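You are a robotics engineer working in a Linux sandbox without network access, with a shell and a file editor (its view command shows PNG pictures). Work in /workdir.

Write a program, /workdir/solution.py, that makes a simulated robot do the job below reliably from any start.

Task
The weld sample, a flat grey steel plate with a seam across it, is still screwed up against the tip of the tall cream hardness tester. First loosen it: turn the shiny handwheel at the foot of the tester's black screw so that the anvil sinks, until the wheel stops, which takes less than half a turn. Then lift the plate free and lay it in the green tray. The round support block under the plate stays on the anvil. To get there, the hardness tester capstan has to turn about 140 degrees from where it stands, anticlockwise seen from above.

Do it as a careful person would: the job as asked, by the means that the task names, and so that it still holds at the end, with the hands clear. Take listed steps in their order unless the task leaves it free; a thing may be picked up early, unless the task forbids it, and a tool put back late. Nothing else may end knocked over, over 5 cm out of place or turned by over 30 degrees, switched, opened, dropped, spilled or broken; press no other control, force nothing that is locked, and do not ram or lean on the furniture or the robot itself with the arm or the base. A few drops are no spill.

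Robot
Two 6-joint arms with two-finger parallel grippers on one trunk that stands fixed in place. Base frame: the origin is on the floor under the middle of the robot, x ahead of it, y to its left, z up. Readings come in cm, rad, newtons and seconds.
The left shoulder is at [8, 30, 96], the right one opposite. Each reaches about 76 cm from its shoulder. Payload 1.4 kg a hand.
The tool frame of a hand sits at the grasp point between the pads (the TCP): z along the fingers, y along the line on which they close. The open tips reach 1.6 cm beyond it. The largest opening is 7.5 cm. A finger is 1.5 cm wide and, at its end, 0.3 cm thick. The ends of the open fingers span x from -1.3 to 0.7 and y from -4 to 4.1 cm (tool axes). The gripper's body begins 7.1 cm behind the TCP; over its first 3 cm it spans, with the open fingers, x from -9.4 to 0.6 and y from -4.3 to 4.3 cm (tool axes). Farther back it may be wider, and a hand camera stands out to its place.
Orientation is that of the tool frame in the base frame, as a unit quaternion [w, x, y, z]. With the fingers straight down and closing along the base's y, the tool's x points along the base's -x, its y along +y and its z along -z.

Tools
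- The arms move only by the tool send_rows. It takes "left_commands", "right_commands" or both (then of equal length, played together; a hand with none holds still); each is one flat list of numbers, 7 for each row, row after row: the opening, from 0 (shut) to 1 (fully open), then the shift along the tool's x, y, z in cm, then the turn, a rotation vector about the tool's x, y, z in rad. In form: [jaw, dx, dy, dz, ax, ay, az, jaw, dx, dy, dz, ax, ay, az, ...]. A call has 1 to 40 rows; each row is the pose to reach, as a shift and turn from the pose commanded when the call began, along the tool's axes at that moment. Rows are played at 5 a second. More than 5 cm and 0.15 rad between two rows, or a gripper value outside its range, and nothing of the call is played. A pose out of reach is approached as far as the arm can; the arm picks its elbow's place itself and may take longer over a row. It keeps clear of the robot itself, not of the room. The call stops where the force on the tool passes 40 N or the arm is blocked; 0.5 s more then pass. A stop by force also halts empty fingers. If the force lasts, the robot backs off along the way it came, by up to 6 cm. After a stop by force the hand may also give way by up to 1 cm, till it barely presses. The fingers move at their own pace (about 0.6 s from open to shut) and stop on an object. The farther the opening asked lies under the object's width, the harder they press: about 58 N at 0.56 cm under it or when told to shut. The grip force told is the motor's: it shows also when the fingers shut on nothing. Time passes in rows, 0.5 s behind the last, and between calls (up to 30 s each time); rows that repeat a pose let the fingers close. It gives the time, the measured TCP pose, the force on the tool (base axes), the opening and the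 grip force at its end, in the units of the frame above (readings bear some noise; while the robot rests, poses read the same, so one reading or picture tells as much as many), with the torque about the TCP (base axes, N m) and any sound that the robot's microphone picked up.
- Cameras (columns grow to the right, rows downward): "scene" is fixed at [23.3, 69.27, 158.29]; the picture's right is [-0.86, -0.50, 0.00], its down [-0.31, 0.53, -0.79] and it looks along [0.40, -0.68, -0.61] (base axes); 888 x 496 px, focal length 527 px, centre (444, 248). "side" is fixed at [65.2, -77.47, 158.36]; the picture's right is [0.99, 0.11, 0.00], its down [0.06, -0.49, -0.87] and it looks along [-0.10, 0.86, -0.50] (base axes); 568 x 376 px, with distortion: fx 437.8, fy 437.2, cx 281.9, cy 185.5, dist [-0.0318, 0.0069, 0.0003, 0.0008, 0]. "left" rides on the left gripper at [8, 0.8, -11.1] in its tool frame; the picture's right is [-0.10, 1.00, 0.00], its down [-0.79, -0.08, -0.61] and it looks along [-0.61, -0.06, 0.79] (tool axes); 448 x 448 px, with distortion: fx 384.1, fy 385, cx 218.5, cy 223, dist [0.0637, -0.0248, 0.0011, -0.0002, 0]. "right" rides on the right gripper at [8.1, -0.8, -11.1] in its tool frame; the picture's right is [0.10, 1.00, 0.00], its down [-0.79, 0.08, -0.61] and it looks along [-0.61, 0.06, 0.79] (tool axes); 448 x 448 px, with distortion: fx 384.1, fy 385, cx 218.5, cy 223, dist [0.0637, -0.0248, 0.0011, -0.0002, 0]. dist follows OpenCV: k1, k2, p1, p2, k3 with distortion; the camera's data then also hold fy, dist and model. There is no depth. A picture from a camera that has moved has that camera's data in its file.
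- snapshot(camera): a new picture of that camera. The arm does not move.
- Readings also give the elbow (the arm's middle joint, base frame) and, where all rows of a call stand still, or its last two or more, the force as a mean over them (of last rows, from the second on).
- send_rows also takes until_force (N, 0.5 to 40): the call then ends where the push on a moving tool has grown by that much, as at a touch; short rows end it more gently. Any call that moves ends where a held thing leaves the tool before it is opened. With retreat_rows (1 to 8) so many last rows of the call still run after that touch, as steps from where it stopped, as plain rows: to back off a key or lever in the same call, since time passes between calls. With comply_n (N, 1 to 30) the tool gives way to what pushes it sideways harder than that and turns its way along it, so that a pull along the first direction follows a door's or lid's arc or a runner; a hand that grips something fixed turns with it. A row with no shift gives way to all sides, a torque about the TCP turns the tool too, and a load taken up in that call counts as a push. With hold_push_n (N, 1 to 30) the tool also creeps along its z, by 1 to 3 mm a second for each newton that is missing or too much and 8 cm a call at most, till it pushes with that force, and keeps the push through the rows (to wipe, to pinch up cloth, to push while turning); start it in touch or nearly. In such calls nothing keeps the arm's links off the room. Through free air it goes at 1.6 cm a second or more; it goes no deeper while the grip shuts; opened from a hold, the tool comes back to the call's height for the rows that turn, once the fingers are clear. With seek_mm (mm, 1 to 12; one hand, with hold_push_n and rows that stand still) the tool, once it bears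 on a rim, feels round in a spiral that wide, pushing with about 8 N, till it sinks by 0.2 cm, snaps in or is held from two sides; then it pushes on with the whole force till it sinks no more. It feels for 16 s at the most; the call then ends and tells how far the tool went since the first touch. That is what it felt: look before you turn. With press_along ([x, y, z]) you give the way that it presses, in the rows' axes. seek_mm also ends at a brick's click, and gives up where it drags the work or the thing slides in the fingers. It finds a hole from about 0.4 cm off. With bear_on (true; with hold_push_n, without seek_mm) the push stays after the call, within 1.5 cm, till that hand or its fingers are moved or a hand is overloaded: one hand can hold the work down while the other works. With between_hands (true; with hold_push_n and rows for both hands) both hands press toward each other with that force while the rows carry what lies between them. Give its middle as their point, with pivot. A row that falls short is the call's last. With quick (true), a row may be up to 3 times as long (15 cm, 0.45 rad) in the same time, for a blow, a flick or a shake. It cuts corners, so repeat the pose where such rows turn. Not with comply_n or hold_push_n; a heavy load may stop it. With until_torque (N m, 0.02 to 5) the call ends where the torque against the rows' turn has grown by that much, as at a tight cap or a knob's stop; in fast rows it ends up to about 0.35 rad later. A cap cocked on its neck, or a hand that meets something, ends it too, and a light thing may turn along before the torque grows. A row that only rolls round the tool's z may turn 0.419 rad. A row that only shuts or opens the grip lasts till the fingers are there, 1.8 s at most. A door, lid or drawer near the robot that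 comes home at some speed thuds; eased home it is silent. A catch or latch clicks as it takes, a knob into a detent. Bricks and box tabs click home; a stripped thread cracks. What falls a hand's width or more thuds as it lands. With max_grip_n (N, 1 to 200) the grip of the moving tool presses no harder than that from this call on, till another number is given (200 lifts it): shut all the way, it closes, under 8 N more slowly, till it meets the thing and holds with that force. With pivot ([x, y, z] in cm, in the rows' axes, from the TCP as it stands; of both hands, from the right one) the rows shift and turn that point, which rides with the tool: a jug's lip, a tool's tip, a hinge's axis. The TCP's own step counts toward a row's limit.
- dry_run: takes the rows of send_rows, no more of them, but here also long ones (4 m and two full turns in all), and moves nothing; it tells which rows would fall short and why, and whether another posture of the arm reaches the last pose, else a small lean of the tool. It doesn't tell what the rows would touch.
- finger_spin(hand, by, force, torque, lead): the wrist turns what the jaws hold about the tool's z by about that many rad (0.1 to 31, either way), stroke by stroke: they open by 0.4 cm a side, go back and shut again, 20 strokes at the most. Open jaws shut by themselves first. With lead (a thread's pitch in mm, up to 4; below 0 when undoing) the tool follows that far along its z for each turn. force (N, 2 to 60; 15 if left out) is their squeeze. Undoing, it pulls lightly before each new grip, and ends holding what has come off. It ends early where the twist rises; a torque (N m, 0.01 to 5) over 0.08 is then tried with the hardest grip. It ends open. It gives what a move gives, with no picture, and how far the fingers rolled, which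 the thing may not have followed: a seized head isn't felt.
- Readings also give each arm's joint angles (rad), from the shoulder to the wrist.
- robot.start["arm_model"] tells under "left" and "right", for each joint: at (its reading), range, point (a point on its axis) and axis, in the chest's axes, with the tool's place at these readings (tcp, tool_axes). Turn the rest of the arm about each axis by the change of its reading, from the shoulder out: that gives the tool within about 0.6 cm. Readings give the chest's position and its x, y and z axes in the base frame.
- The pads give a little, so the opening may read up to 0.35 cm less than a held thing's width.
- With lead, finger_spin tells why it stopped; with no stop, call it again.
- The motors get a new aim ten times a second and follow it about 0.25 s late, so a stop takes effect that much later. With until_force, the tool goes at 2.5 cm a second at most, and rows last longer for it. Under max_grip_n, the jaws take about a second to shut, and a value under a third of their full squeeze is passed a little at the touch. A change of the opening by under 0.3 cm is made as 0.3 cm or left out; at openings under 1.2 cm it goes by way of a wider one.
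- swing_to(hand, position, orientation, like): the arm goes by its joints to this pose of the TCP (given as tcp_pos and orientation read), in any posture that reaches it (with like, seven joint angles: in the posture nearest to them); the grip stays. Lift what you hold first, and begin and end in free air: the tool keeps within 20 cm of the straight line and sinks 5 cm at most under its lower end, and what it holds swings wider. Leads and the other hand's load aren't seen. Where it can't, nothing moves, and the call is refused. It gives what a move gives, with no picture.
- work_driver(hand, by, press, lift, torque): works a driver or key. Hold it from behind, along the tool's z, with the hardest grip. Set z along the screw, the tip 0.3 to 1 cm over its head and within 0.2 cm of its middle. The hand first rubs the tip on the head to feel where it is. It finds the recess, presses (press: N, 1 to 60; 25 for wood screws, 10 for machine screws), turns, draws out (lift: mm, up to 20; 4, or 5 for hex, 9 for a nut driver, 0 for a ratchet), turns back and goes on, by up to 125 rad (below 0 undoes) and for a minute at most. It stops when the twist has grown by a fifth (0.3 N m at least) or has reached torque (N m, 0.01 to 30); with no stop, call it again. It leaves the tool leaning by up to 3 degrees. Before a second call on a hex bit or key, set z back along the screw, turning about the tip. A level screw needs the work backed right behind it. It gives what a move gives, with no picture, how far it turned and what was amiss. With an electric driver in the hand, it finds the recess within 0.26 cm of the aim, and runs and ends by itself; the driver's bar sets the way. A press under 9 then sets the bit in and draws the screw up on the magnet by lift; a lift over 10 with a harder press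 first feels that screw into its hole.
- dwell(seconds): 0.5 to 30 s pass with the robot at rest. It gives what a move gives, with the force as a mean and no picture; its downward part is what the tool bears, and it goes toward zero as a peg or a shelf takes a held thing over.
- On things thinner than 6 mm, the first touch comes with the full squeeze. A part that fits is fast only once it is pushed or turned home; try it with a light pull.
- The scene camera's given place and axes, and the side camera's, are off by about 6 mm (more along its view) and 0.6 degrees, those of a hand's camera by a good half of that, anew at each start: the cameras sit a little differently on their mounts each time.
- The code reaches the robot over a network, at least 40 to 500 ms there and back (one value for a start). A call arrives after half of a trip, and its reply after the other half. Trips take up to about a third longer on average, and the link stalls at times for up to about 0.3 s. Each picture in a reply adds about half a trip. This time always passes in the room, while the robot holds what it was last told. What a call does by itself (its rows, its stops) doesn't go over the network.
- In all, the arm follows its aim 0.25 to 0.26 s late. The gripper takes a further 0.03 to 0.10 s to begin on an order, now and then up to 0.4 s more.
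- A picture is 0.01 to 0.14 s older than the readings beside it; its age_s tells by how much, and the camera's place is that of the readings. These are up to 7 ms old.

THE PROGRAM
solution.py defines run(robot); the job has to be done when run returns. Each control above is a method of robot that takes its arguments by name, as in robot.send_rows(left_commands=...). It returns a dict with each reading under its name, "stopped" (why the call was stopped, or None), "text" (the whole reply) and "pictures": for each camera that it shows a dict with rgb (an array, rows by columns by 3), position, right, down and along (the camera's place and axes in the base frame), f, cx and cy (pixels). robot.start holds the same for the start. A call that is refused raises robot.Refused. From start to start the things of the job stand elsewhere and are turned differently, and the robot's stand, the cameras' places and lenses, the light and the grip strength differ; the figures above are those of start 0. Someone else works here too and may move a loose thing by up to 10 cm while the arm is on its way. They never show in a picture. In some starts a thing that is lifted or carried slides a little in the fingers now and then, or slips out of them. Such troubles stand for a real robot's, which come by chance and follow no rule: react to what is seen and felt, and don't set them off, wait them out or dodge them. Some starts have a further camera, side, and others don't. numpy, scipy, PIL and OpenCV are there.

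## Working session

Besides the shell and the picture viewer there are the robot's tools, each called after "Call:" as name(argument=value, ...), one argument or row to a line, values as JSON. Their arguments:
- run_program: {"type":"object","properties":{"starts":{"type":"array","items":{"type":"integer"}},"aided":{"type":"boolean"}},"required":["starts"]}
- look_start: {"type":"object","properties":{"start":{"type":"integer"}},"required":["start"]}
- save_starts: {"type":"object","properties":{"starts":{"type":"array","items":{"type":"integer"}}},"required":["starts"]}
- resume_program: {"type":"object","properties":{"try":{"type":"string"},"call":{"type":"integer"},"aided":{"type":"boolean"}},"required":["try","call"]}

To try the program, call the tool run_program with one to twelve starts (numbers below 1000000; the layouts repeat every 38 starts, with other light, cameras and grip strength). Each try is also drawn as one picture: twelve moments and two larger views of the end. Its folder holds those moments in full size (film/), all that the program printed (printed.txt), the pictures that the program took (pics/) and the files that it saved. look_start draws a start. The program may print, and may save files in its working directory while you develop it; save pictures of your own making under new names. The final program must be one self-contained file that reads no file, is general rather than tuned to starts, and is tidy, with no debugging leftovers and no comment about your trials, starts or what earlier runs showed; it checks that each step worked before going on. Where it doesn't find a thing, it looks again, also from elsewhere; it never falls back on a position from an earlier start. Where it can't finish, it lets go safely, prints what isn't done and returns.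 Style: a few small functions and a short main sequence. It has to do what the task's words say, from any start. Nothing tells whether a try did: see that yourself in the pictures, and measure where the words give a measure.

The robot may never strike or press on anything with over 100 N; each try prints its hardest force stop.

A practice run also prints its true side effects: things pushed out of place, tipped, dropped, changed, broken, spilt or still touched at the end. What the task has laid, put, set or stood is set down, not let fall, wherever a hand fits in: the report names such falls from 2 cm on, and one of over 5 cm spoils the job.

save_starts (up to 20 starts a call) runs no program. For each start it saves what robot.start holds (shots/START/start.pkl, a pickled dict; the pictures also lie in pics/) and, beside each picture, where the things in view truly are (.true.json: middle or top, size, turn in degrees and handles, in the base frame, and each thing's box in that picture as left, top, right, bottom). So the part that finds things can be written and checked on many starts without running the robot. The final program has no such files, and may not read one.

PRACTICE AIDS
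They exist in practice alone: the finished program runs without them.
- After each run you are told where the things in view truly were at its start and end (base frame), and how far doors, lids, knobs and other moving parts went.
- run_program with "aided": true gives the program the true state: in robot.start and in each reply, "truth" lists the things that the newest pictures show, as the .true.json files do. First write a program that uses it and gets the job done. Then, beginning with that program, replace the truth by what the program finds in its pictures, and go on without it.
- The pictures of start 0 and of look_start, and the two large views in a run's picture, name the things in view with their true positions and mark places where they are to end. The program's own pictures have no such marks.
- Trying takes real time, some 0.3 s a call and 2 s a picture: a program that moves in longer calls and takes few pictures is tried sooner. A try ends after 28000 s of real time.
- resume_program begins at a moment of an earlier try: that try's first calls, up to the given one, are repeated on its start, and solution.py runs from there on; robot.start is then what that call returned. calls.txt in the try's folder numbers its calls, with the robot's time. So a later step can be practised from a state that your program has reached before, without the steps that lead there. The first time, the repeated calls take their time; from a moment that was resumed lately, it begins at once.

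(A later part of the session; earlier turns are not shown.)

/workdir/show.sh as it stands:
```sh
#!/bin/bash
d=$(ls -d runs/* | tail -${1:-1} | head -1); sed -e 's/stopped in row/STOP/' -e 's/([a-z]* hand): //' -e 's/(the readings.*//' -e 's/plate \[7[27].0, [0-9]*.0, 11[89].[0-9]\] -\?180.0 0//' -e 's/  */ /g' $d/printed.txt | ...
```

```bash
cd /workdir; ./show.sh
```

```text
t=2.2 l8 p [ 39.94 27.9 106.21] [ 0.1 70. -0.1] e [-0.06 -0.1 0.21] lag 0.5 1 F [-3.5 1.8 -4.5] w 7.49 0.1 elb 1.32 
t=5.0 l10 p [ 50.31 7.76 112.25] [-10.1 34.5 0.2] e [ 0.11 -0.24 0.25] lag 0.3 0 F [ 5.8 -2.7 5.5] w 7.49 0.0 elb 1.20 
 fix 322 0.66 moved [-1.41 0.97 -1.96] [ 3.09 3.63 -0.86] total [-0.24 0.25 -0.77] [ 3.09 3.63 -0.86]
t=7.8 l7 p [ 64.59 11.52 103.76] [-20.2 8.9 0.3] e [-0.24 0.14 -0.72] lag 0.5 1 F [-6.5 1.1 -0.7] w 7.49 0.0 elb 1.59 
 fix 167 0.53 moved [ 0.49 0.34 -0.36] [-0.1 1.57 0.17] total [ 0.45 0.54 -0.56] [ 2.97 5.2 -0.73]
t=9.4 l2 p [ 67.58 10.2 104.26] [-20.1 7.7 0.1] e [-0.04 -0.17 0.2 ] lag 0.6 1 F [-9. 4.4 -2.5] w 3.8 0.1 elb 1.45 
t=10.3 l1 p [ 67.61 10.45 104.25] [-20.3 7.8 -0. ] e [-0.02 0.09 0.19] lag 0.8 1 F [ 1.8 -2.1 0.4] w 3.8 0.1 elb 1.45 
t=11.8 l4 p [ 70.41 9.25 103.9 ] [-20. 7.5 -0.1] e [-0.01 -0.09 0.26] lag 0.7 1 F [-10.6 3.7 -2.2] w 3.8 0.0 elb 1.26 
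t=12.6 l1 p [ 70.35 9.49 103.67] [-20.5 8.2 0. ] e [-0.06 0.15 0.03] lag 0.6 1 F [-1.4 -0.1 -0.9] w 3.8 0.1 elb 1.26 
t=14.4 l1 p [ 70.25 9.19 103.71] [-21.1 8.2 -0.2] e [-0.1 -0.3 0.04] lag 0.3 1 F [ 7.2 -3.4 1.8] w 1.25 20.3 elb 1.26 
t=20.4 l24 p [ 71. 7.72 103.49] [-8.7 12.1 2.6] e [ 0.97 6.5 -0.16] lag 6.9 12 F [-17.5 15.1 2.2] w 1.1 21.1 elb 1.04 
 truth wheel 134.5 blk [74.2, 5.0]
t=21.7 l2 p [ 71.31 8.65 103.63] [-6.9 11.6 3.2] e [0.31 0.94 0.14] lag 1.0 2 F [-1.6 1.5 -1.4] w 3.42 0.0 elb 1.04 
t=23.0 l3 p [ 65.36 9.26 104.51] [-6.9 12. 3.2] e [-0.12 -0.1 -0.33] lag 0.7 1 F [ 8.4 -3.5 1.1] w 3.42 0.0 elb 1.43 
t=27.0 l17 p [ 63.29 3.18 104.51] [-20.5 8.3 -90.3] e [-0.18 -0.12 -0.1 ] lag 1.1 1 F [ 3.7 -1.2 2.1] w 7.49 0.1 elb 1.66 
 fix 119 0.44 moved [ 1.21 -0.06 0.38] [-0.13 -0.6 0.24] total [ 1.57 0.4 -0.42] [ 2.83 4.61 -0.48]
t=28.7 l2 p [ 66.24 1.51 104.23] [-21.1 8. -90.1] e [-0.48 -0.6 0.11] lag 0.8 1 F [-5.9 3.6 -1.1] w 6.31 0.0 elb 1.54 
t=29.7 l1 p [ 66.41 1.67 104. ] [-21.2 8.4 -90.2] e [-0.31 -0.44 -0.12] lag 1.8 3 F [-8.3 0.8 1.1] w 4.83 0.0 elb 1.53 
t=30.7 l1 p [ 67.32 3.06 104.71] [-18.2 7.1 -89.7] e [0.6 0.96 0.59] lag 0.7 0 F [-2.1 1.7 -0.3] w 3.31 0.1 elb 1.52 
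t=31.7 l1 p [ 66.62 2.1 103.79] [-20.2 8.6 -90.1] e [-0.1 -0.01 -0.34] lag 1.1 1 F [-0.6 1.2 1.8] w 1.82 0.1 elb 1.54 
t=35.5 l15 p [ 70.77 0.37 103.94] [-19.1 9.9 -89.8] e [-0.47 0.33 0.03] lag 0.8 2 F [-17.1 6.7 2.8] w 0.08 0.3 elb 1.20 
 truth wheel 126.4 blk [74.2, 5.0]
t=38.4 l11 p [ 72.41 1.32 104.01] [-18.7 11. -89.9] e [-0.74 1.21 0.1 ] lag 1.4 3 F [ 1.8 -0.2 1.1] w 0.04 0.1 elb 1.09 STOP 9 the force on the tool changed by as much as was asked; 
 truth wheel 149.3 blk [74.2, 5.0]
t=39.8 l3 p [ 66.75 2.92 104.71] [-18.8 10.3 -89.7] e [-0.08 -0.28 -0.45] lag 0.9 0 F [ 7.7 -2.3 -0.1] w 0.04 0.0 elb 1.51 
t=41.2 l1 p [ 66.83 2.86 105.36] [-19.1 8.3 -89.8] e [ 0.09 -0.06 0.65] lag 0.7 2 F [1.9 0.4 1.2] w 7.45 0.0 elb 1.52 
 fix 90 0.36 moved [-1. -0.18 0.07] [ 0.27 -0.31 -0.01] total [ 0.55 0.21 -0.41] [ 3.1 4.3 -0.47]
 truth wheel 149.0 blk [74.2, 5.0]
t=46.0 l16 p [ 53.89 4.81 113.22] [-10.3 9.4 0.4] e [-0.31 -0.19 -0.78] lag 0.7 1 F [ 5.9 -3. 2. ] w 7.45 0.1 elb 1.64 
 fix 186 0.61 moved [-0.23 0.23 -0.85] [ 1.08 -0.3 -0.45] total [ 0.32 0.46 -1.3 ] [ 4.2 3.99 -0.88]
t=48.2 l4 p [ 58.38 4.83 118.66] [ -0. -11.2 -0.2] e [-0.32 -0.17 -0.24] lag 0.5 1 F [-1.6 3.1 1.3] w 7.45 0.0 elb 1.54 
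 fix 76 0.55 moved [ 0.33 0.14 -0.16] [ 0.76 0.54 -0.1 ] total [ 0.64 0.65 -1.23] [ 4.96 4.54 -0.97]
t=50.0 l3 p [ 63.43 5.09 118.94] [ -0. -11.2 -0.4] e [-0.27 0.09 0.04] lag 0.8 2 F [-7.2 4. -3.3] w 7.45 0.1 elb 1.30 
t=50.9 l1 p [ 63.63 4.89 118.78] [ -0.1 -10.7 -0.5] e [-0.07 -0.11 -0.12] lag 0.6 2 F [-9.7 5.6 -4.2] w 7.45 0.0 elb 1.28 
 fix 96 0.69 moved [ 0.09 -0.28 -0.26] [-0.3 -2.24 0.7 ] total [ 0.76 0.06 -2.45] [ 4.65 2.32 -0.18]
t=53.3 l6 p [ 69.48 5.03 119.01] [ 0.1 -11.4 -0.6] e [-0.22 0.03 0.11] lag 0.8 2 F [-10.4 5. -4.5] w 7.45 0.0 elb 0.84 
 truth wheel 149.1 blk [74.2, 5.0]
t=55.1 l1 p [ 69.31 4.75 119.15] [ -0.2 -13.4 -1.2] e [-0.17 -0.28 0.14] lag 0.3 2 F [12. -6.9 3.9] w 5.97 51.7 elb 0.88 
 truth wheel 149.1 plate [72.0, 5.0, 119.2] 180.0 2 blk [74.2, 5.0]
t=56.8 l3 p [ 69.12 4.64 119.34] [ -0.4 -15.1 -1.6] e [-0.19 -0.11 0.18] lag 4.0 5 F [ 9. -5.4 1.2] w 5.97 51.4 elb 0.93 
 truth wheel 149.1 plate [71.9, 5.0, 119.3] 180.0 3 blk [74.2, 5.0]
t=58.7 l2 p [ 69.19 4.73 119.06] [ -0.3 -14.9 -1.4] e [-0.12 -0.02 -0.09] lag 6.7 9 F [-0.5 0. -0.9] w 5.97 50.7 elb 0.93 STOP 2 the arm was blocked; the commanded pose is now the meas 
 truth wheel 149.0 plate [71.9, 5.0, 119.3] 180.0 3 blk [74.2, 5.0]
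t=60.1 l3 p [ 69.25 4.76 119.56] [ -0.1 -14.3 -2. ] e [-0.06 0.01 0.41] lag 8.3 13 F [-10.7 5.3 -12.1] w 5.97 51.3 elb 0.89 
 truth wheel 149.0 plate [72.0, 4.9, 119.3] 180.0 2 blk [74.2, 5.0]
t=67.3 l29 p [ 57.88 4.31 112.75] [-1.1 -4. 5.6] e [ 0.57 -0.44 -6.4 ] lag 16.1 28 F [ 0.8 -0.2 -6.2] w 5.97 50.8 elb 1.62 STOP 29 the arm was blocked; the commanded pose is now the mea 
 truth wheel 149.0 plate [60.2, 4.7, 111.8] -180.0 15 blk [74.2, 5.0]
```

```bash
cd /workdir && ls && cat lib.py
```

```text
cam.py
e1.py
e2.py
e3.py
e4.py
e5.py
fit1.pkl
fit2.pkl
kin.py
lib.py
lib2.py
mk.sh
mont.py
pics
runs
shots
show.sh
solution.py
start0
summ.py
t1.py
t2.py
t3.py
t4.py
t5.py
v
vis.py
import pickle
np.set_printoptions(precision=2,suppress=True,linewidth=200)
def tool(yaw,pitch,roll=0):
    y,p,r=np.radians([yaw,pitch,roll])
    return rod([0,0,y])@rod([0,p+np.pi/2,0])@rod([0,0,r])
def ypr(R):
    z=R[:,2];yaw=np.degrees(np.arctan2(z[1],z[0]));p=-np.degrees(np.arcsin(z[2]));return np.array([yaw,p,np.degrees(rv(tool(yaw,p).T@R)[2])]).round(1)
def quat(q): return Rot.from_quat(np.roll(q,-1)).as_matrix()
def gap(A,B): return np.r_[B[:3,3]-A[:3,3],rv(B[:3,:3]@A[:3,:3].T)]
def moved(T,x): return pose(T[:3,3]+x[:3],rod(x[3:])@T[:3,:3])
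def ahead(T,z,x=0): return T@pose((x,0,z))
def line(A,B,step=2.5):
    g=gap(A,B);n=int(np.ceil(max(np.linalg.norm(g[:3])/step,np.linalg.norm(g[3:])/.1,1)))
    return [moved(A,g*k/n) for k in range(1,n+1)]
LOG=[]
WRIST=pose((-4.4,0,-24))
JOINTS=[0,1,3,4,5,6]
KP=np.array([80,80,80,10,10,10.])
FRIC=np.array([.007,.012,.012,.008,.008,.008])
WEIGHT=8.1
class Arm:
    def __init__(s,robot,h,model=None):
        s.robot=robot;s.h=h;s.jaw=robot.start[h+'_width']/7.5;s.err=np.zeros(6);s.take(robot.start);s.aim=s.read;s.trim=np.zeros(6);s.com=np.zeros(3)
        m=(model or robot.start['arm_model'])[h]
        s.q0,s.limits,s.points,s.axes=(np.array(m[k])[JOINTS] for k in ('at','range','point','axis'))
        s.axes/=np.linalg.norm(s.axes,axis=1,keepdims=True)
        s.chest=pose(robot.start['chest position'],np.array(robot.start['chest axes']).T);s.home=pose(m['tcp'],Rot.from_matrix(np.array(m['tool_axes']).T).as_matrix())
    def fk(s,q):
        T=s.chest;ax=[];pt=[]
        for a,p,d in zip(s.axes,s.points,q-s.q0):
            ax.append(T[:3,:3]@a);pt.append(at(T,p));Q=rod(a*d);T=T@pose(p-Q@p,Q)
        T=T@s.home;ax=np.array(ax)
        return T,np.vstack([np.cross(ax,T[:3,3]-pt).T,ax.T])
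    def ik(s,T,q):
        W=np.array([1,1,1,20,20,20.])
        for _ in range(30):
            F,J=s.fk(q);e=gap(F,T)*W;J=J*W[:,None]
            if np.linalg.norm(e)<.02: break
            d=np.linalg.solve(J.T@J+np.eye(6),J.T@e);q=np.clip(q+d*min(1,.5/np.abs(d).max()),*s.limits.T)
        return q,np.linalg.norm(e)
    def take(s,r):
        s.r=r;s.read=pose(r[s.h+'_tcp_pos'],quat(r[s.h+'_orientation']));s.F=np.array(r[s.h+'_ft_force']);s.w=r[s.h+'_width'];s.q=np.array(r[s.h+'_joint angles'])[JOINTS]
    @property
    def T(s): return moved(s.read@WRIST,s.err)@inv(WRIST)
    def as_read(s,T): return moved(T@WRIST,-s.err)@inv(WRIST)
    def calibrate(s,T): s.err=gap(s.read@WRIST,T@WRIST)
    def path(s,poses,load=0,trim=0,**kw):
        q=s.ik(s.read,s.q)[0];aims=[];lead=np.zeros(6)
        for T,w in zip(poses,np.broadcast_to(load,len(poses))):
            T=s.as_read(T);q1=s.ik(T,q)[0];F,J=s.fk(q1);lead=np.clip(lead+2*(q1-q),-FRIC,FRIC);q=q1
            sag=J.T@np.r_[0,0,1,np.cross(F[:3,:3]@s.com,(0,0,1))]*w/100/KP
            aims.append(moved(T,gap(F,s.fk(q+lead+sag+trim)[0])))
        s.goal=q
        out=[];last=s.aim
        for A in aims:
            g=gap(last,A);n=int(max(np.linalg.norm(g[:3])/4.8,np.linalg.norm(g[3:])/.145))+1
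            out+=[moved(last,g*k/n) for k in range(1,n+1)];last=A
        for i in range(0,len(out),40):
            rows=[]
            for A in out[i:i+40]: D=inv(s.aim)@A;rows+=[s.jaw,*D[:3,3],*rv(D[:3,:3])]
            r=s.robot.send_rows(**{s.h+'_commands':[float(v) for v in rows]},**kw);s.take(r);s.aim=A
            e=gap(poses[-1],s.T);g=gap(s.read,A)
            print(f"t={r['clock']:.1f} {s.h[0]}{len(rows)//7} p",s.T[:3,3],ypr(s.T[:3,:3]),'e',e[:3],'lag %.1f %.0f'%(np.linalg.norm(g[:3]),np.degrees(np.linalg.norm(g[3:]))),'F',s.F,'w',s.w,r[s.h+'_gripper_force'],'elb %.2f'%s.q[2],(r['stopped'] or '')[:85],[l for l in r['text'].split('\n') if not l.startswith(('left','right','chest','clock','truth','stop'))] or '')
            if r['stopped']: s.aim=s.read;break
        return r
    def go(s,T,jaw=None,step=2.5,**kw):
        if jaw is not None: s.jaw=jaw
        return s.path(line(s.T,T,step),**kw)
    def settle(s,T,tol=.25,**kw):
        s.go(T,**kw);trim=0;kw.pop('jaw',0);kw.pop('step',0)
        for k in range(3):
            if np.linalg.norm(gap(s.T,T)[:3])<tol: break
            trim=trim+.7*(s.goal-s.ik(s.read,s.q)[0]);s.path([T],trim=trim,**kw)
    def grip(s,jaw,load=0,**kw):
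        s.jaw=jaw;return s.path([s.T],load,**kw)
    def view(s,tag=''):
        r=s.robot.snapshot(camera=s.h);v=View(r['pictures'][s.h],True);v.T=s.T@inv(s.read)@v.T;v.reply=r
        LOG.append((tag,s.h,r,v.T,s.T,s.read,s.w));pickle.dump(LOG,open('log.pkl','wb'));return v
    def fix(s,T0,parts,c=(0,0,112),tag=''):
        v=s.view(tag)
        T,g,f=max((refine(v,parts,T,T0,c,[3,3,3,.08,.08,.08],BL) for T in [T0]+coarse(v,parts,T0,c,blockers=BL)),key=lambda b:b[1])
        old=s.T;s.calibrate(T0@inv(T)@old);d=gap(old,s.T)
        print('  fix %.0f %.2f'%(g,f),'moved',d[:3],np.degrees(d[3:]),'total',s.err[:3],np.degrees(s.err[3:]))
        cv2.imwrite(f'fit{len(LOG):02d}.png',draw(v,parts,T,BL,1))
def tell(r):
    o=[]
    for t in r.get('truth',[]):
        if t['name']=='weld sample': o+=['plate',t['centre'],t['yaw'],t['tilt']]
        if t['name']=='hardness tester capstan': o+=['wheel',t['now']]
        if t['name']=='hardness test block' and t['centre'][2]>100: o+=['blk',t['centre'][:2]]
    print('    truth',*o)
def snap(robot,cam='scene'):
    r=robot.snapshot(camera=cam);tell(r);return r
def truth(r,name):
    for t in r.get('truth',[]):
        if t['name']==name: return t
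def peg(a,z=0): a=np.radians(a);return np.array([5.5*np.cos(a),5.5*np.sin(a),z])
def tester(a=129.6,sink=0,plate=True):
    P=[Cyl(7.5,99,100.8),Cyl(1.65,101.8,113.4-sink,rims=False),Cyl(4,113.4-sink,115.4-sink),Cyl(3.2,115.4-sink,118.4-sink),Cyl(2,123.5,127.1),Cyl(.53,120.8,123.5,rims=False)]
    if plate: P.append(Box((-7.7,-3,118.4-sink),(3.3,3,120-sink)))
    if a is not None: P.append(Cyl(.65,100.8,105.05,peg(a)[:2]))
    return P
BL=[Box((-10.2,-10.5,86),(30,10.5,98.4)),Box((-6,-8,127.2),(30,8,160))]
```

```bash
cd /workdir && cat vis.py && cat e5.py && cat cam.py mk.sh show.sh mont.py
```

```text
import numpy as np, cv2
from scipy.spatial.transform import Rotation as Rot
def rod(v): return cv2.Rodrigues(np.asarray(v,float))[0]
def rv(R): return Rot.from_matrix(R).as_rotvec()
def pose(p=(0,0,0),R=np.eye(3)):
    T=np.eye(4);T[:3,:3]=R;T[:3,3]=p;return T
def at(T,P): return np.asarray(P,float)@T[:3,:3].T+T[:3,3]
inv=np.linalg.inv
def segment(a,b,step=.4):
    a,b=np.array(a,float),np.array(b,float);L=np.linalg.norm(b-a);n=max(2,int(L/step))
    return np.c_[a+np.outer((np.arange(n)+.5)/n,b-a),np.tile((b-a)/L,(n,1))]
class Box:
    def __init__(s,lo,hi,dark=0): s.lo=np.array(lo,float);s.hi=np.array(hi,float)
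    def edges(s,eye):
        out=[]
        for k in range(3):
            i,j=(k+1)%3,(k+2)%3
            for u in (s.lo,s.hi):
                for v in (s.lo,s.hi):
                    a,b=s.lo.copy(),s.hi.copy();a[i]=b[i]=u[i];a[j]=b[j]=v[j];out.append(segment(a,b))
        return np.vstack(out)
    def hides(s,P,eye):
        d=P-eye+1e-9;a=(s.lo+.03-eye)/d;b=(s.hi-.03-eye)/d
        return np.maximum(np.minimum(a,b).max(1),0)<np.minimum(np.maximum(a,b).min(1),1)
class Cyl:
    def __init__(s,r,z0,z1,c=(0,0),rims=True): s.r,s.z0,s.z1,s.c,s.rims=r,z0,z1,np.array(c,float),rims
    def edges(s,eye):
        e=eye[:2]-s.c;a0=np.arctan2(e[1],e[0]);da=np.arccos(min(1,s.r/np.linalg.norm(e)));out=[]
        for a in (a0-da,a0+da):
            q=s.c+s.r*np.array([np.cos(a),np.sin(a)]);out.append(segment([*q,s.z0],[*q,s.z1],.3))
        a=np.linspace(0,2*np.pi,int(14*s.r),endpoint=False)
        for z in (s.z0,s.z1) if s.rims else ():
            out.append(np.c_[s.c+s.r*np.c_[np.cos(a),np.sin(a)],z+0*a,-np.sin(a),np.cos(a),0*a])
        return np.vstack(out)
    def hides(s,P,eye):
        d=P-eye+1e-9;e=eye[:2]-s.c;A=(d[:,:2]**2).sum(1);B=d[:,:2]@e;D=B*B-A*(e@e-(s.r-.03)**2);q=np.sqrt(np.maximum(D,0))
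        a=(s.z0+.03-eye[2])/d[:,2];b=(s.z1-.03-eye[2])/d[:,2]
        return np.maximum(np.maximum((-B-q)/A,np.minimum(a,b)),0)<np.minimum(np.minimum((-B+q)/A,np.maximum(a,b)),1)
class View:
    def __init__(s,pic,hand=False):
        s.rgb=np.ascontiguousarray(pic['rgb']);s.h,s.w=s.rgb.shape[:2]
        s.T=pose(pic['position'],Rot.from_matrix(np.c_[pic['right'],pic['down'],pic['along']]).as_matrix())
        s.f=np.array([pic['f'],pic.get('fy',pic['f'])]);s.c=np.array([pic['cx'],pic['cy']])-.5;s.dist=np.array(pic.get('dist',np.zeros(5)),float)
        g=cv2.GaussianBlur(np.sqrt(s.rgb.astype(np.float32)),(0,0),.9)
        s.gx=cv2.Sobel(g,-1,1,0)/8;s.gy=cv2.Sobel(g,-1,0,1)/8
        s.free=np.ones((s.h,s.w),np.uint8)
        if hand:
            poly=np.array([(0,295),(95,205),(118,170),(140,178),(142,385),(226,380),(226,335),(325,330),(308,165),(325,155),(360,195),(448,265),(448,448),(0,448)])
            cv2.fillPoly(s.free,[poly],0)
    def px(s,P):
        C=(P-s.T[:3,3])@s.T[:3,:3];n=C[...,:2]/np.maximum(C[...,2:],1e-3);r2=np.minimum((n*n).sum(-1,keepdims=True),2)
        return n*(1+s.dist[0]*r2+s.dist[1]*r2*r2)*s.f+s.c
    def sees(s,uv):
        u,v=np.round(np.clip(uv,-1,1e4)).astype(int).T
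        return (u>1)&(v>1)&(u<s.w-2)&(v<s.h-2)&(s.free[np.clip(v,0,s.h-1),np.clip(u,0,s.w-1)]>0)
def outline(view,parts,T,blockers=()):
    eye=at(inv(T),view.T[:3,3]);E=np.vstack([p.edges(eye) for p in parts])
    for p in [*parts,*blockers]: E=E[~p.hides(E[:,:3],eye)]
    uv=view.px(at(T,E[:,:3]));t=view.px(at(T,E[:,:3]+.01*E[:,3:]))-uv
    n=np.c_[-t[:,1],t[:,0]]/(np.linalg.norm(t,axis=1,keepdims=True)+1e-9)
    return E[:,:3],uv,n
def strength(view,uv,n):
    m=uv.astype(np.float32);gx,gy=(cv2.remap(g,m,None,cv2.INTER_LINEAR) for g in (view.gx,view.gy))
    a=np.linalg.norm(gx*n[:,None,:1]+gy*n[:,None,1:],axis=-1);b=np.linalg.norm(gy*n[:,None,:1]-gx*n[:,None,1:],axis=-1)
    return np.maximum(a-b,0)
def maps(view,bins=12):
    if not hasattr(view,'maps'):
        view.maps=[]
        for a in np.arange(bins)*np.pi/bins:
            c,s=np.cos(a),np.sin(a)
            e=np.linalg.norm(c*view.gx+s*view.gy,axis=-1)-2*np.linalg.norm(c*view.gy-s*view.gx,axis=-1)
            e=np.clip(e/.35,0,1).astype(np.float32)*view.free
            e=cv2.GaussianBlur(cv2.dilate(e,np.ones((3,3),np.uint8)),(0,0),1.5)
            view.maps.append(e-cv2.blur(e,(25,25)))
    return view.maps
def shifted(view,uv,n,R):
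    M=maps(view);b=np.round(np.arctan2(n[:,1],n[:,0])/np.pi*len(M)).astype(int)%len(M)
    if not hasattr(view,'pad') or view.pad[0]!=R: view.pad=(R,[np.pad(m,2*R) for m in M])
    S=np.zeros((2*R+1,2*R+1),np.float32)
    for (u,v),k in zip(np.round(uv).astype(int)+R,b):
        if 0<=u<view.w+2*R and 0<=v<view.h+2*R: S+=view.pad[1][k][v:v+2*R+1,u:u+2*R+1]
    return S
def coarse(view,parts,T,centre,R=80,blockers=(),spins=(-6,-3,0,3,6),scales=(.9,.95,1,1.05,1.1),keep=3):
    C=view.T;eye=C[:3,3];c=at(T,centre);found=[]
    for sp in spins:
        for sc in scales:
            ray=(c-eye)/np.linalg.norm(c-eye);Q=rod(ray*np.radians(sp))
            T1=pose(eye+(c-eye)*sc-Q@c,Q)@T
            P,uv,n=outline(view,parts,T1,blockers);S=shifted(view,uv,n,R)
            v,u=np.unravel_index(S.argmax(),S.shape)
            m=uv[view.sees(uv+[u-R,v-R])].mean(0) if S.max()>0 else view.c
            a,b=(C[:3,:3]@np.r_[(x-view.c)/view.f,1] for x in (m,m+[u-R,v-R]))
            Q=Rot.align_vectors([b],[a])[0].as_matrix()
            found.append((S.max(),pose(eye-Q@eye,Q)@T1))
    return [T for _,T in sorted(found,key=lambda f:-f[0])[:keep]]
def nudge(T,c,x): 
    Q=rod(x[3:]);return pose(c+x[:3]-Q@c,Q)@T
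def refine(view,parts,T,prior,centre,sig,blockers=(),reach=(10,8,6,4,3,3,2,2)):
    for W in reach:
        P,uv,n=outline(view,parts,T,blockers);ok=view.sees(uv);P,uv,n=P[ok],uv[ok],n[ok]
        if len(P)<10: return T,0,0
        o=np.arange(-W,W+.01,.5);line=uv[:,None]+o[:,None]*n[:,None]
        e=strength(view,line,n)*view.sees(line.reshape(-1,2)).reshape(len(P),-1)
        peak=np.zeros_like(e);peak[:,1:-1]=e[:,1:-1]*((e[:,1:-1]>=e[:,2:])&(e[:,1:-1]>e[:,:-2]))
        k=(np.minimum(peak,.6)*np.exp(-(o/W)**2)).argmax(1);i=np.arange(len(P));w0=np.clip(peak[i,k]/.25,0,1)**2
        k=np.clip(k,1,len(o)-2);a,b,c_=e[i,k-1],e[i,k],e[i,k+1]
        d=o[k]+np.clip(.25*(a-c_)/np.minimum(a-2*b+c_,-1e-6),-.5,.5)
        c=at(T,centre)
        J=np.stack([((view.px(at(nudge(T,c,x),P))-uv)*n).sum(1)/1e-4 for x in np.eye(6)*1e-4],1)
        x0=np.r_[at(prior,centre)-c,rv(prior[:3,:3]@T[:3,:3].T)];x=np.zeros(6);L=np.diag(1/np.array(sig)**2)
        for _ in range(4):
            w=w0/(1+((d-J@x)/(.25*W))**2)**2*.3
            x=np.linalg.solve(J.T@(J*w[:,None])+L,J.T@(w*d)+L@x0)
        T=nudge(T,c,x)
    good=(w0*(np.abs(d-J@x)<1)).sum()
    return T,good,good/len(P)
def draw(view,parts,T,blockers=(),k=2):
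    im=cv2.resize(view.rgb[...,::-1],None,fx=k,fy=k,interpolation=cv2.INTER_CUBIC)
    P,uv,n=outline(view,parts,T,blockers)
    for q in uv[view.sees(uv)]: cv2.circle(im,tuple(np.round(q*k+(k-1)/2).astype(int)),1,(0,0,255),-1)
    return im
def run(robot):
    L=Arm(robot,'left')
    piv=np.array(truth(robot.start,'hardness tester capstan')['pivot'])*[1,1,0];T0=pose(piv)
    az=np.degrees(np.arctan2(piv[1]-30,piv[0]-6))
    L.go(pose([40,28,106],tool(0,70)))
    L.go(pose(piv+(-24,3,112),tool(az/2,35)));L.fix(T0,tester())
    R=tool(az,8);a0=129.6
    G=lambda a: ahead(pose(piv+peg(a,103.6),R),-.3)
    L.go(ahead(G(a0),-6));L.fix(T0,tester())
    L.settle(ahead(G(a0),-3),jaw=.5)
    L.settle(G(a0),step=1)
    L.grip(0,max_grip_n=20)
    L.path([G(a) for a in np.linspace(a0,225,25)[1:]]);snap(robot)
    L.grip(.45);L.go(ahead(L.T,-6))
    R=tool(az,8,-90)
    P=lambda a: ahead(pose(piv+peg(a,103.6),R),-2.25,.3)
    L.go(ahead(P(225),-5),jaw=1);L.fix(T0,tester(225,.26))
    L.settle(ahead(P(225),-1.5),jaw=0,max_grip_n=10);L.view()
    L.path(line(L.T,P(225),.5)+[P(a) for a in np.linspace(225,262,12)[1:]]);snap(robot)
    L.path([P(a) for a in np.linspace(262,282,12)[1:]],until_force=20);snap(robot)
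    L.go(ahead(L.T,-6));L.grip(1);L.fix(T0,tester(270,.39));snap(robot)
    L.go(pose(piv+(-20,0,114),tool(az/2,10)));L.fix(T0,tester(270,.39))
    g=pose(piv+(-4.5,0,118.9),tool(0,-10))
    L.go(pose((-11,0,0))@g);L.fix(T0,tester(270,.39),(0,0,118))
    L.settle(pose((-6,0,0))@g);L.fix(T0,tester(270,.39),(0,0,118))
    L.settle(g,step=1);L.view();snap(robot)
    L.grip(0,max_grip_n=200);snap(robot);L.view()
    L.com=np.array([0,0,2.3]);g=L.T
    for w in (3,5,6.5):
        L.path([g]*2,w);snap(robot)
    L.path([g]*2+line(g,pose((-12,0,0))@g,1)+[pose((-12,0,0))@g]*15,8.1);snap(robot)
import numpy as np, cv2, pickle, json
def project(p,P):
    P=np.asarray(P,float)-p['position']
    x=P@p['right'];y=P@p['down'];z=P@p['along']
    x=x/z;y=y/z
    if 'dist' in p:
        k1,k2,p1,p2,k3=p['dist'];r2=x*x+y*y
        g=1+k1*r2+k2*r2*r2+k3*r2**3
        x,y=x*g+2*p1*x*y+p2*(r2+2*x*x),y*g+p1*(r2+2*y*y)+2*p2*x*y
    return np.stack([p['f']*x+p['cx'],p.get('fy',p['f'])*y+p['cy']],-1)
def load(s):
    d=pickle.load(open(f'shots/{s}/start.pkl','rb'));T={}
    for c in d['pictures']:
        for t in json.load(open(f'shots/{s}/pics/000_{c}.true.json'))['things']: T[t['name']]=t
    return d,T
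#!/bin/bash
cat vis.py lib.py $1 > solution.py
#!/bin/bash
d=$(ls -d runs/* | tail -${1:-1} | head -1); sed -e 's/stopped in row/STOP/' -e 's/([a-z]* hand): //' -e 's/(the readings.*//' -e 's/plate \[7[27].0, [0-9]*.0, 11[89].[0-9]\] -\?180.0 0//' -e 's/  */ /g' $d/printed.txt | cut -c1-190
import sys,glob,cv2,numpy as np
def mont(files,out,cols=4,h=448):
    ims=[]
    for f in files:
        im=cv2.imread(f) if isinstance(f,str) else f
        im=cv2.resize(im,(int(im.shape[1]*h/im.shape[0]),h),interpolation=cv2.INTER_AREA if h<im.shape[0] else cv2.INTER_CUBIC)
        if isinstance(f,str): cv2.putText(im,f.split('/')[-1][:-4],(4,16),0,.5,(0,255,255),1)
        ims.append(im)
    w=max(i.shape[1] for i in ims);ims=[np.pad(i,((0,0),(0,w-i.shape[1]),(0,0))) for i in ims]
    while len(ims)%cols: ims.append(ims[0]*0)
    cv2.imwrite(out,np.vstack([np.hstack(ims[i:i+cols]) for i in range(0,len(ims),cols)]))
if __name__=='__main__':
    mont(sys.argv[4:],sys.argv[1],int(sys.argv[2]),int(sys.argv[3]))
```

View /workdir/start0/pics/000_scene.png

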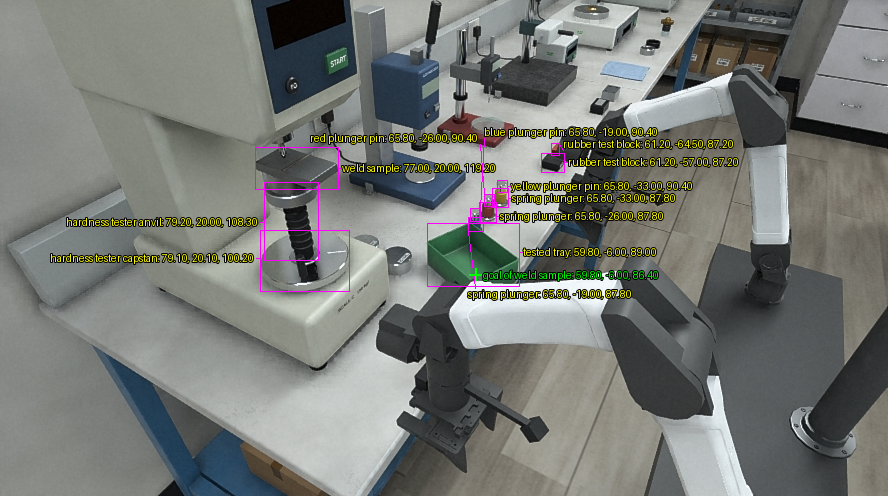

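View /workdir/start0/pics/000_side.png

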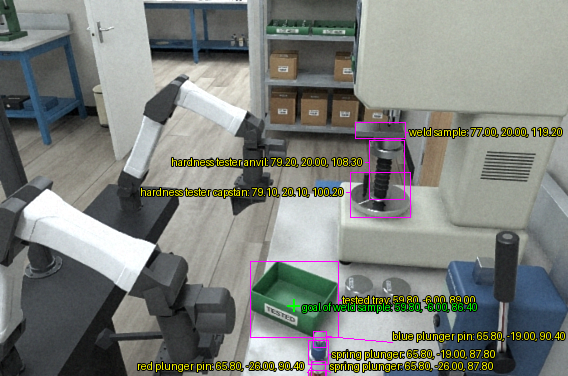

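```bash
cd /workdir && ls runs runs/008_start11 runs/008_start11/pics runs/008_start11/film && ./show.sh && cat runs/008_start11/calls.txt | cut -c1-150 | head -60
```

```text
runs:
002_start11
003_start11
004_start11
005_start11
006_start11
007_start11
008_start11

runs/008_start11:
calls.txt
film
film.png
fit01.png
fit02.png
fit03.png
fit05.png
fit06.png
fit07.png
fit08.png
log.pkl
pics
printed.txt
solution.py

runs/008_start11/film:
00_0s.png
01_10s.png
02_20s.png
03_27s.png
04_36s.png
05_42s.png
06_48s.png
07_54s.png
08_57s.png
09_60s.png
10_67s.png
11_68s.png

runs/008_start11/pics:
000_left.json
000_left.png
000_right.json
000_right.png
000_scene.json
000_scene.png
000_side.json
000_side.png
003_left.json
003_left.png
006_left.json
006_left.png
015_scene.json
015_scene.png
020_left.json
020_left.png
025_left.json
025_left.png
028_scene.json
028_scene.png
030_scene.json
030_scene.png
033_left.json
033_left.png
034_scene.json
034_scene.png
036_left.json
036_left.png
039_left.json
039_left.png
042_left.json
042_left.png
045_left.json
045_left.png
046_scene.json
046_scene.png
048_scene.json
048_scene.png
049_left.json
049_left.png
051_scene.json
051_scene.png
053_scene.json
053_scene.png
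055_scene.json
055_scene.png
058_scene.json
058_scene.png
t=2.2 l8 p [ 39.94 27.9 106.21] [ 0.1 70. -0.1] e [-0.06 -0.1 0.21] lag 0.5 1 F [-3.5 1.8 -4.5] w 7.49 0.1 elb 1.32 
t=5.0 l10 p [ 50.31 7.76 112.25] [-10.1 34.5 0.2] e [ 0.11 -0.24 0.25] lag 0.3 0 F [ 5.8 -2.7 5.5] w 7.49 0.0 elb 1.20 
 fix 322 0.66 moved [-1.41 0.97 -1.96] [ 3.09 3.63 -0.86] total [-0.24 0.25 -0.77] [ 3.09 3.63 -0.86]
t=7.8 l7 p [ 64.59 11.52 103.76] [-20.2 8.9 0.3] e [-0.24 0.14 -0.72] lag 0.5 1 F [-6.5 1.1 -0.7] w 7.49 0.0 elb 1.59 
 fix 167 0.53 moved [ 0.49 0.34 -0.36] [-0.1 1.57 0.17] total [ 0.45 0.54 -0.56] [ 2.97 5.2 -0.73]
t=9.4 l2 p [ 67.58 10.2 104.26] [-20.1 7.7 0.1] e [-0.04 -0.17 0.2 ] lag 0.6 1 F [-9. 4.4 -2.5] w 3.8 0.1 elb 1.45 
t=10.3 l1 p [ 67.61 10.45 104.25] [-20.3 7.8 -0. ] e [-0.02 0.09 0.19] lag 0.8 1 F [ 1.8 -2.1 0.4] w 3.8 0.1 elb 1.45 
t=11.8 l4 p [ 70.41 9.25 103.9 ] [-20. 7.5 -0.1] e [-0.01 -0.09 0.26] lag 0.7 1 F [-10.6 3.7 -2.2] w 3.8 0.0 elb 1.26 
t=12.6 l1 p [ 70.35 9.49 103.67] [-20.5 8.2 0. ] e [-0.06 0.15 0.03] lag 0.6 1 F [-1.4 -0.1 -0.9] w 3.8 0.1 elb 1.26 
t=14.4 l1 p [ 70.25 9.19 103.71] [-21.1 8.2 -0.2] e [-0.1 -0.3 0.04] lag 0.3 1 F [ 7.2 -3.4 1.8] w 1.25 20.3 elb 1.26 
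t=20.4 l24 p [ 71. 7.72 103.49] [-8.7 12.1 2.6] e [ 0.97 6.5 -0.16] lag 6.9 12 F [-17.5 15.1 2.2] w 1.1 21.1 elb 1.04 
 truth wheel 134.5 blk [74.2, 5.0]
t=21.7 l2 p [ 71.31 8.65 103.63] [-6.9 11.6 3.2] e [0.31 0.94 0.14] lag 1.0 2 F [-1.6 1.5 -1.4] w 3.42 0.0 elb 1.04 
t=23.0 l3 p [ 65.36 9.26 104.51] [-6.9 12. 3.2] e [-0.12 -0.1 -0.33] lag 0.7 1 F [ 8.4 -3.5 1.1] w 3.42 0.0 elb 1.43 
t=27.0 l17 p [ 63.29 3.18 104.51] [-20.5 8.3 -90.3] e [-0.18 -0.12 -0.1 ] lag 1.1 1 F [ 3.7 -1.2 2.1] w 7.49 0.1 elb 1.66 
 fix 119 0.44 moved [ 1.21 -0.06 0.38] [-0.13 -0.6 0.24] total [ 1.57 0.4 -0.42] [ 2.83 4.61 -0.48]
t=28.7 l2 p [ 66.24 1.51 104.23] [-21.1 8. -90.1] e [-0.48 -0.6 0.11] lag 0.8 1 F [-5.9 3.6 -1.1] w 6.31 0.0 elb 1.54 
t=29.7 l1 p [ 66.41 1.67 104. ] [-21.2 8.4 -90.2] e [-0.31 -0.44 -0.12] lag 1.8 3 F [-8.3 0.8 1.1] w 4.83 0.0 elb 1.53 
t=30.7 l1 p [ 67.32 3.06 104.71] [-18.2 7.1 -89.7] e [0.6 0.96 0.59] lag 0.7 0 F [-2.1 1.7 -0.3] w 3.31 0.1 elb 1.52 
t=31.7 l1 p [ 66.62 2.1 103.79] [-20.2 8.6 -90.1] e [-0.1 -0.01 -0.34] lag 1.1 1 F [-0.6 1.2 1.8] w 1.82 0.1 elb 1.54 
t=35.5 l15 p [ 70.77 0.37 103.94] [-19.1 9.9 -89.8] e [-0.47 0.33 0.03] lag 0.8 2 F [-17.1 6.7 2.8] w 0.08 0.3 elb 1.20 
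 truth wheel 126.4 blk [74.2, 5.0]
t=38.4 l11 p [ 72.41 1.32 104.01] [-18.7 11. -89.9] e [-0.74 1.21 0.1 ] lag 1.4 3 F [ 1.8 -0.2 1.1] w 0.04 0.1 elb 1.09 STOP 9 the force on the tool changed by as much as was asked; 
 truth wheel 149.3 blk [74.2, 5.0]
t=39.8 l3 p [ 66.75 2.92 104.71] [-18.8 10.3 -89.7] e [-0.08 -0.28 -0.45] lag 0.9 0 F [ 7.7 -2.3 -0.1] w 0.04 0.0 elb 1.51 
t=41.2 l1 p [ 66.83 2.86 105.36] [-19.1 8.3 -89.8] e [ 0.09 -0.06 0.65] lag 0.7 2 F [1.9 0.4 1.2] w 7.45 0.0 elb 1.52 
 fix 90 0.36 moved [-1. -0.18 0.07] [ 0.27 -0.31 -0.01] total [ 0.55 0.21 -0.41] [ 3.1 4.3 -0.47]
 truth wheel 149.0 blk [74.2, 5.0]
t=46.0 l16 p [ 53.89 4.81 113.22] [-10.3 9.4 0.4] e [-0.31 -0.19 -0.78] lag 0.7 1 F [ 5.9 -3. 2. ] w 7.45 0.1 elb 1.64 
 fix 186 0.61 moved [-0.23 0.23 -0.85] [ 1.08 -0.3 -0.45] total [ 0.32 0.46 -1.3 ] [ 4.2 3.99 -0.88]
t=48.2 l4 p [ 58.38 4.83 118.66] [ -0. -11.2 -0.2] e [-0.32 -0.17 -0.24] lag 0.5 1 F [-1.6 3.1 1.3] w 7.45 0.0 elb 1.54 
 fix 76 0.55 moved [ 0.33 0.14 -0.16] [ 0.76 0.54 -0.1 ] total [ 0.64 0.65 -1.23] [ 4.96 4.54 -0.97]
t=50.0 l3 p [ 63.43 5.09 118.94] [ -0. -11.2 -0.4] e [-0.27 0.09 0.04] lag 0.8 2 F [-7.2 4. -3.3] w 7.45 0.1 elb 1.30 
t=50.9 l1 p [ 63.63 4.89 118.78] [ -0.1 -10.7 -0.5] e [-0.07 -0.11 -0.12] lag 0.6 2 F [-9.7 5.6 -4.2] w 7.45 0.0 elb 1.28 
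 fix 96 0.69 moved [ 0.09 -0.28 -0.26] [-0.3 -2.24 0.7 ] total [ 0.76 0.06 -2.45] [ 4.65 2.32 -0.18]
t=53.3 l6 p [ 69.48 5.03 119.01] [ 0.1 -11.4 -0.6] e [-0.22 0.03 0.11] lag 0.8 2 F [-10.4 5. -4.5] w 7.45 0.0 elb 0.84 
 truth wheel 149.1 blk [74.2, 5.0]
t=55.1 l1 p [ 69.31 4.75 119.15] [ -0.2 -13.4 -1.2] e [-0.17 -0.28 0.14] lag 0.3 2 F [12. -6.9 3.9] w 5.97 51.7 elb 0.88 
 truth wheel 149.1 plate [72.0, 5.0, 119.2] 180.0 2 blk [74.2, 5.0]
t=56.8 l3 p [ 69.12 4.64 119.34] [ -0.4 -15.1 -1.6] e [-0.19 -0.11 0.18] lag 4.0 5 F [ 9. -5.4 1.2] w 5.97 51.4 elb 0.93 
 truth wheel 149.1 plate [71.9, 5.0, 119.3] 180.0 3 blk [74.2, 5.0]
t=58.7 l2 p [ 69.19 4.73 119.06] [ -0.3 -14.9 -1.4] e [-0.12 -0.02 -0.09] lag 6.7 9 F [-0.5 0. -0.9] w 5.97 50.7 elb 0.93 STOP 2 the arm was blocked; the commanded pose is now the meas 
 truth wheel 149.0 plate [71.9, 5.0, 119.3] 180.0 3 blk [74.2, 5.0]
t=60.1 l3 p [ 69.25 4.76 119.56] [ -0.1 -14.3 -2. ] e [-0.06 0.01 0.41] lag 8.3 13 F [-10.7 5.3 -12.1] w 5.97 51.3 elb 0.89 
 truth wheel 149.0 plate [72.0, 4.9, 119.3] 180.0 2 blk [74.2, 5.0]
t=67.3 l29 p [ 57.88 4.31 112.75] [-1.1 -4. 5.6] e [ 0.57 -0.44 -6.4 ] lag 16.1 28 F [ 0.8 -0.2 -6.2] w 5.97 50.8 elb 1.62 STOP 29 the arm was blocked; the commanded pose is now the mea 
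 truth wheel 149.0 plate [60.2, 4.7, 111.8] -180.0 15 blk [74.2, 5.0]
1 2.2 s send_rows
2 5.0 s send_rows
3 5.1 s snapshot
4 7.8 s send_rows
5 7.9 s snapshot
6 9.4 s send_rows
7 10.3 s send_rows
8 11.8 s send_rows
9 12.6 s send_rows
10 14.4 s send_rows
11 20.4 s send_rows
12 20.6 s snapshot
13 21.7 s send_rows
14 23.0 s send_rows
15 27.0 s send_rows
16 27.2 s snapshot
17 28.7 s send_rows
18 29.7 s send_rows
19 30.7 s send_rows
20 31.7 s send_rows
21 31.8 s snapshot
22 35.5 s send_rows
23 35.7 s snapshot
24 38.4 s send_rows
25 38.5 s snapshot
26 39.8 s send_rows
27 41.2 s send_rows
28 41.3 s snapshot
29 42.0 s snapshot
30 46.0 s send_rows
31 46.1 s snapshot
32 48.2 s send_rows
33 48.3 s snapshot
34 50.0 s send_rows
35 50.9 s send_rows
36 51.0 s snapshot
37 53.3 s send_rows
38 53.5 s snapshot
39 53.7 s snapshot
40 55.1 s send_rows
41 55.3 s snapshot
42 55.5 s snapshot
43 56.8 s send_rows
44 57.0 s snapshot
45 58.7 s send_rows
46 58.8 s snapshot
47 60.1 s send_rows
48 60.3 s snapshot
49 67.3 s send_rows
50 67.5 s snapshot
```

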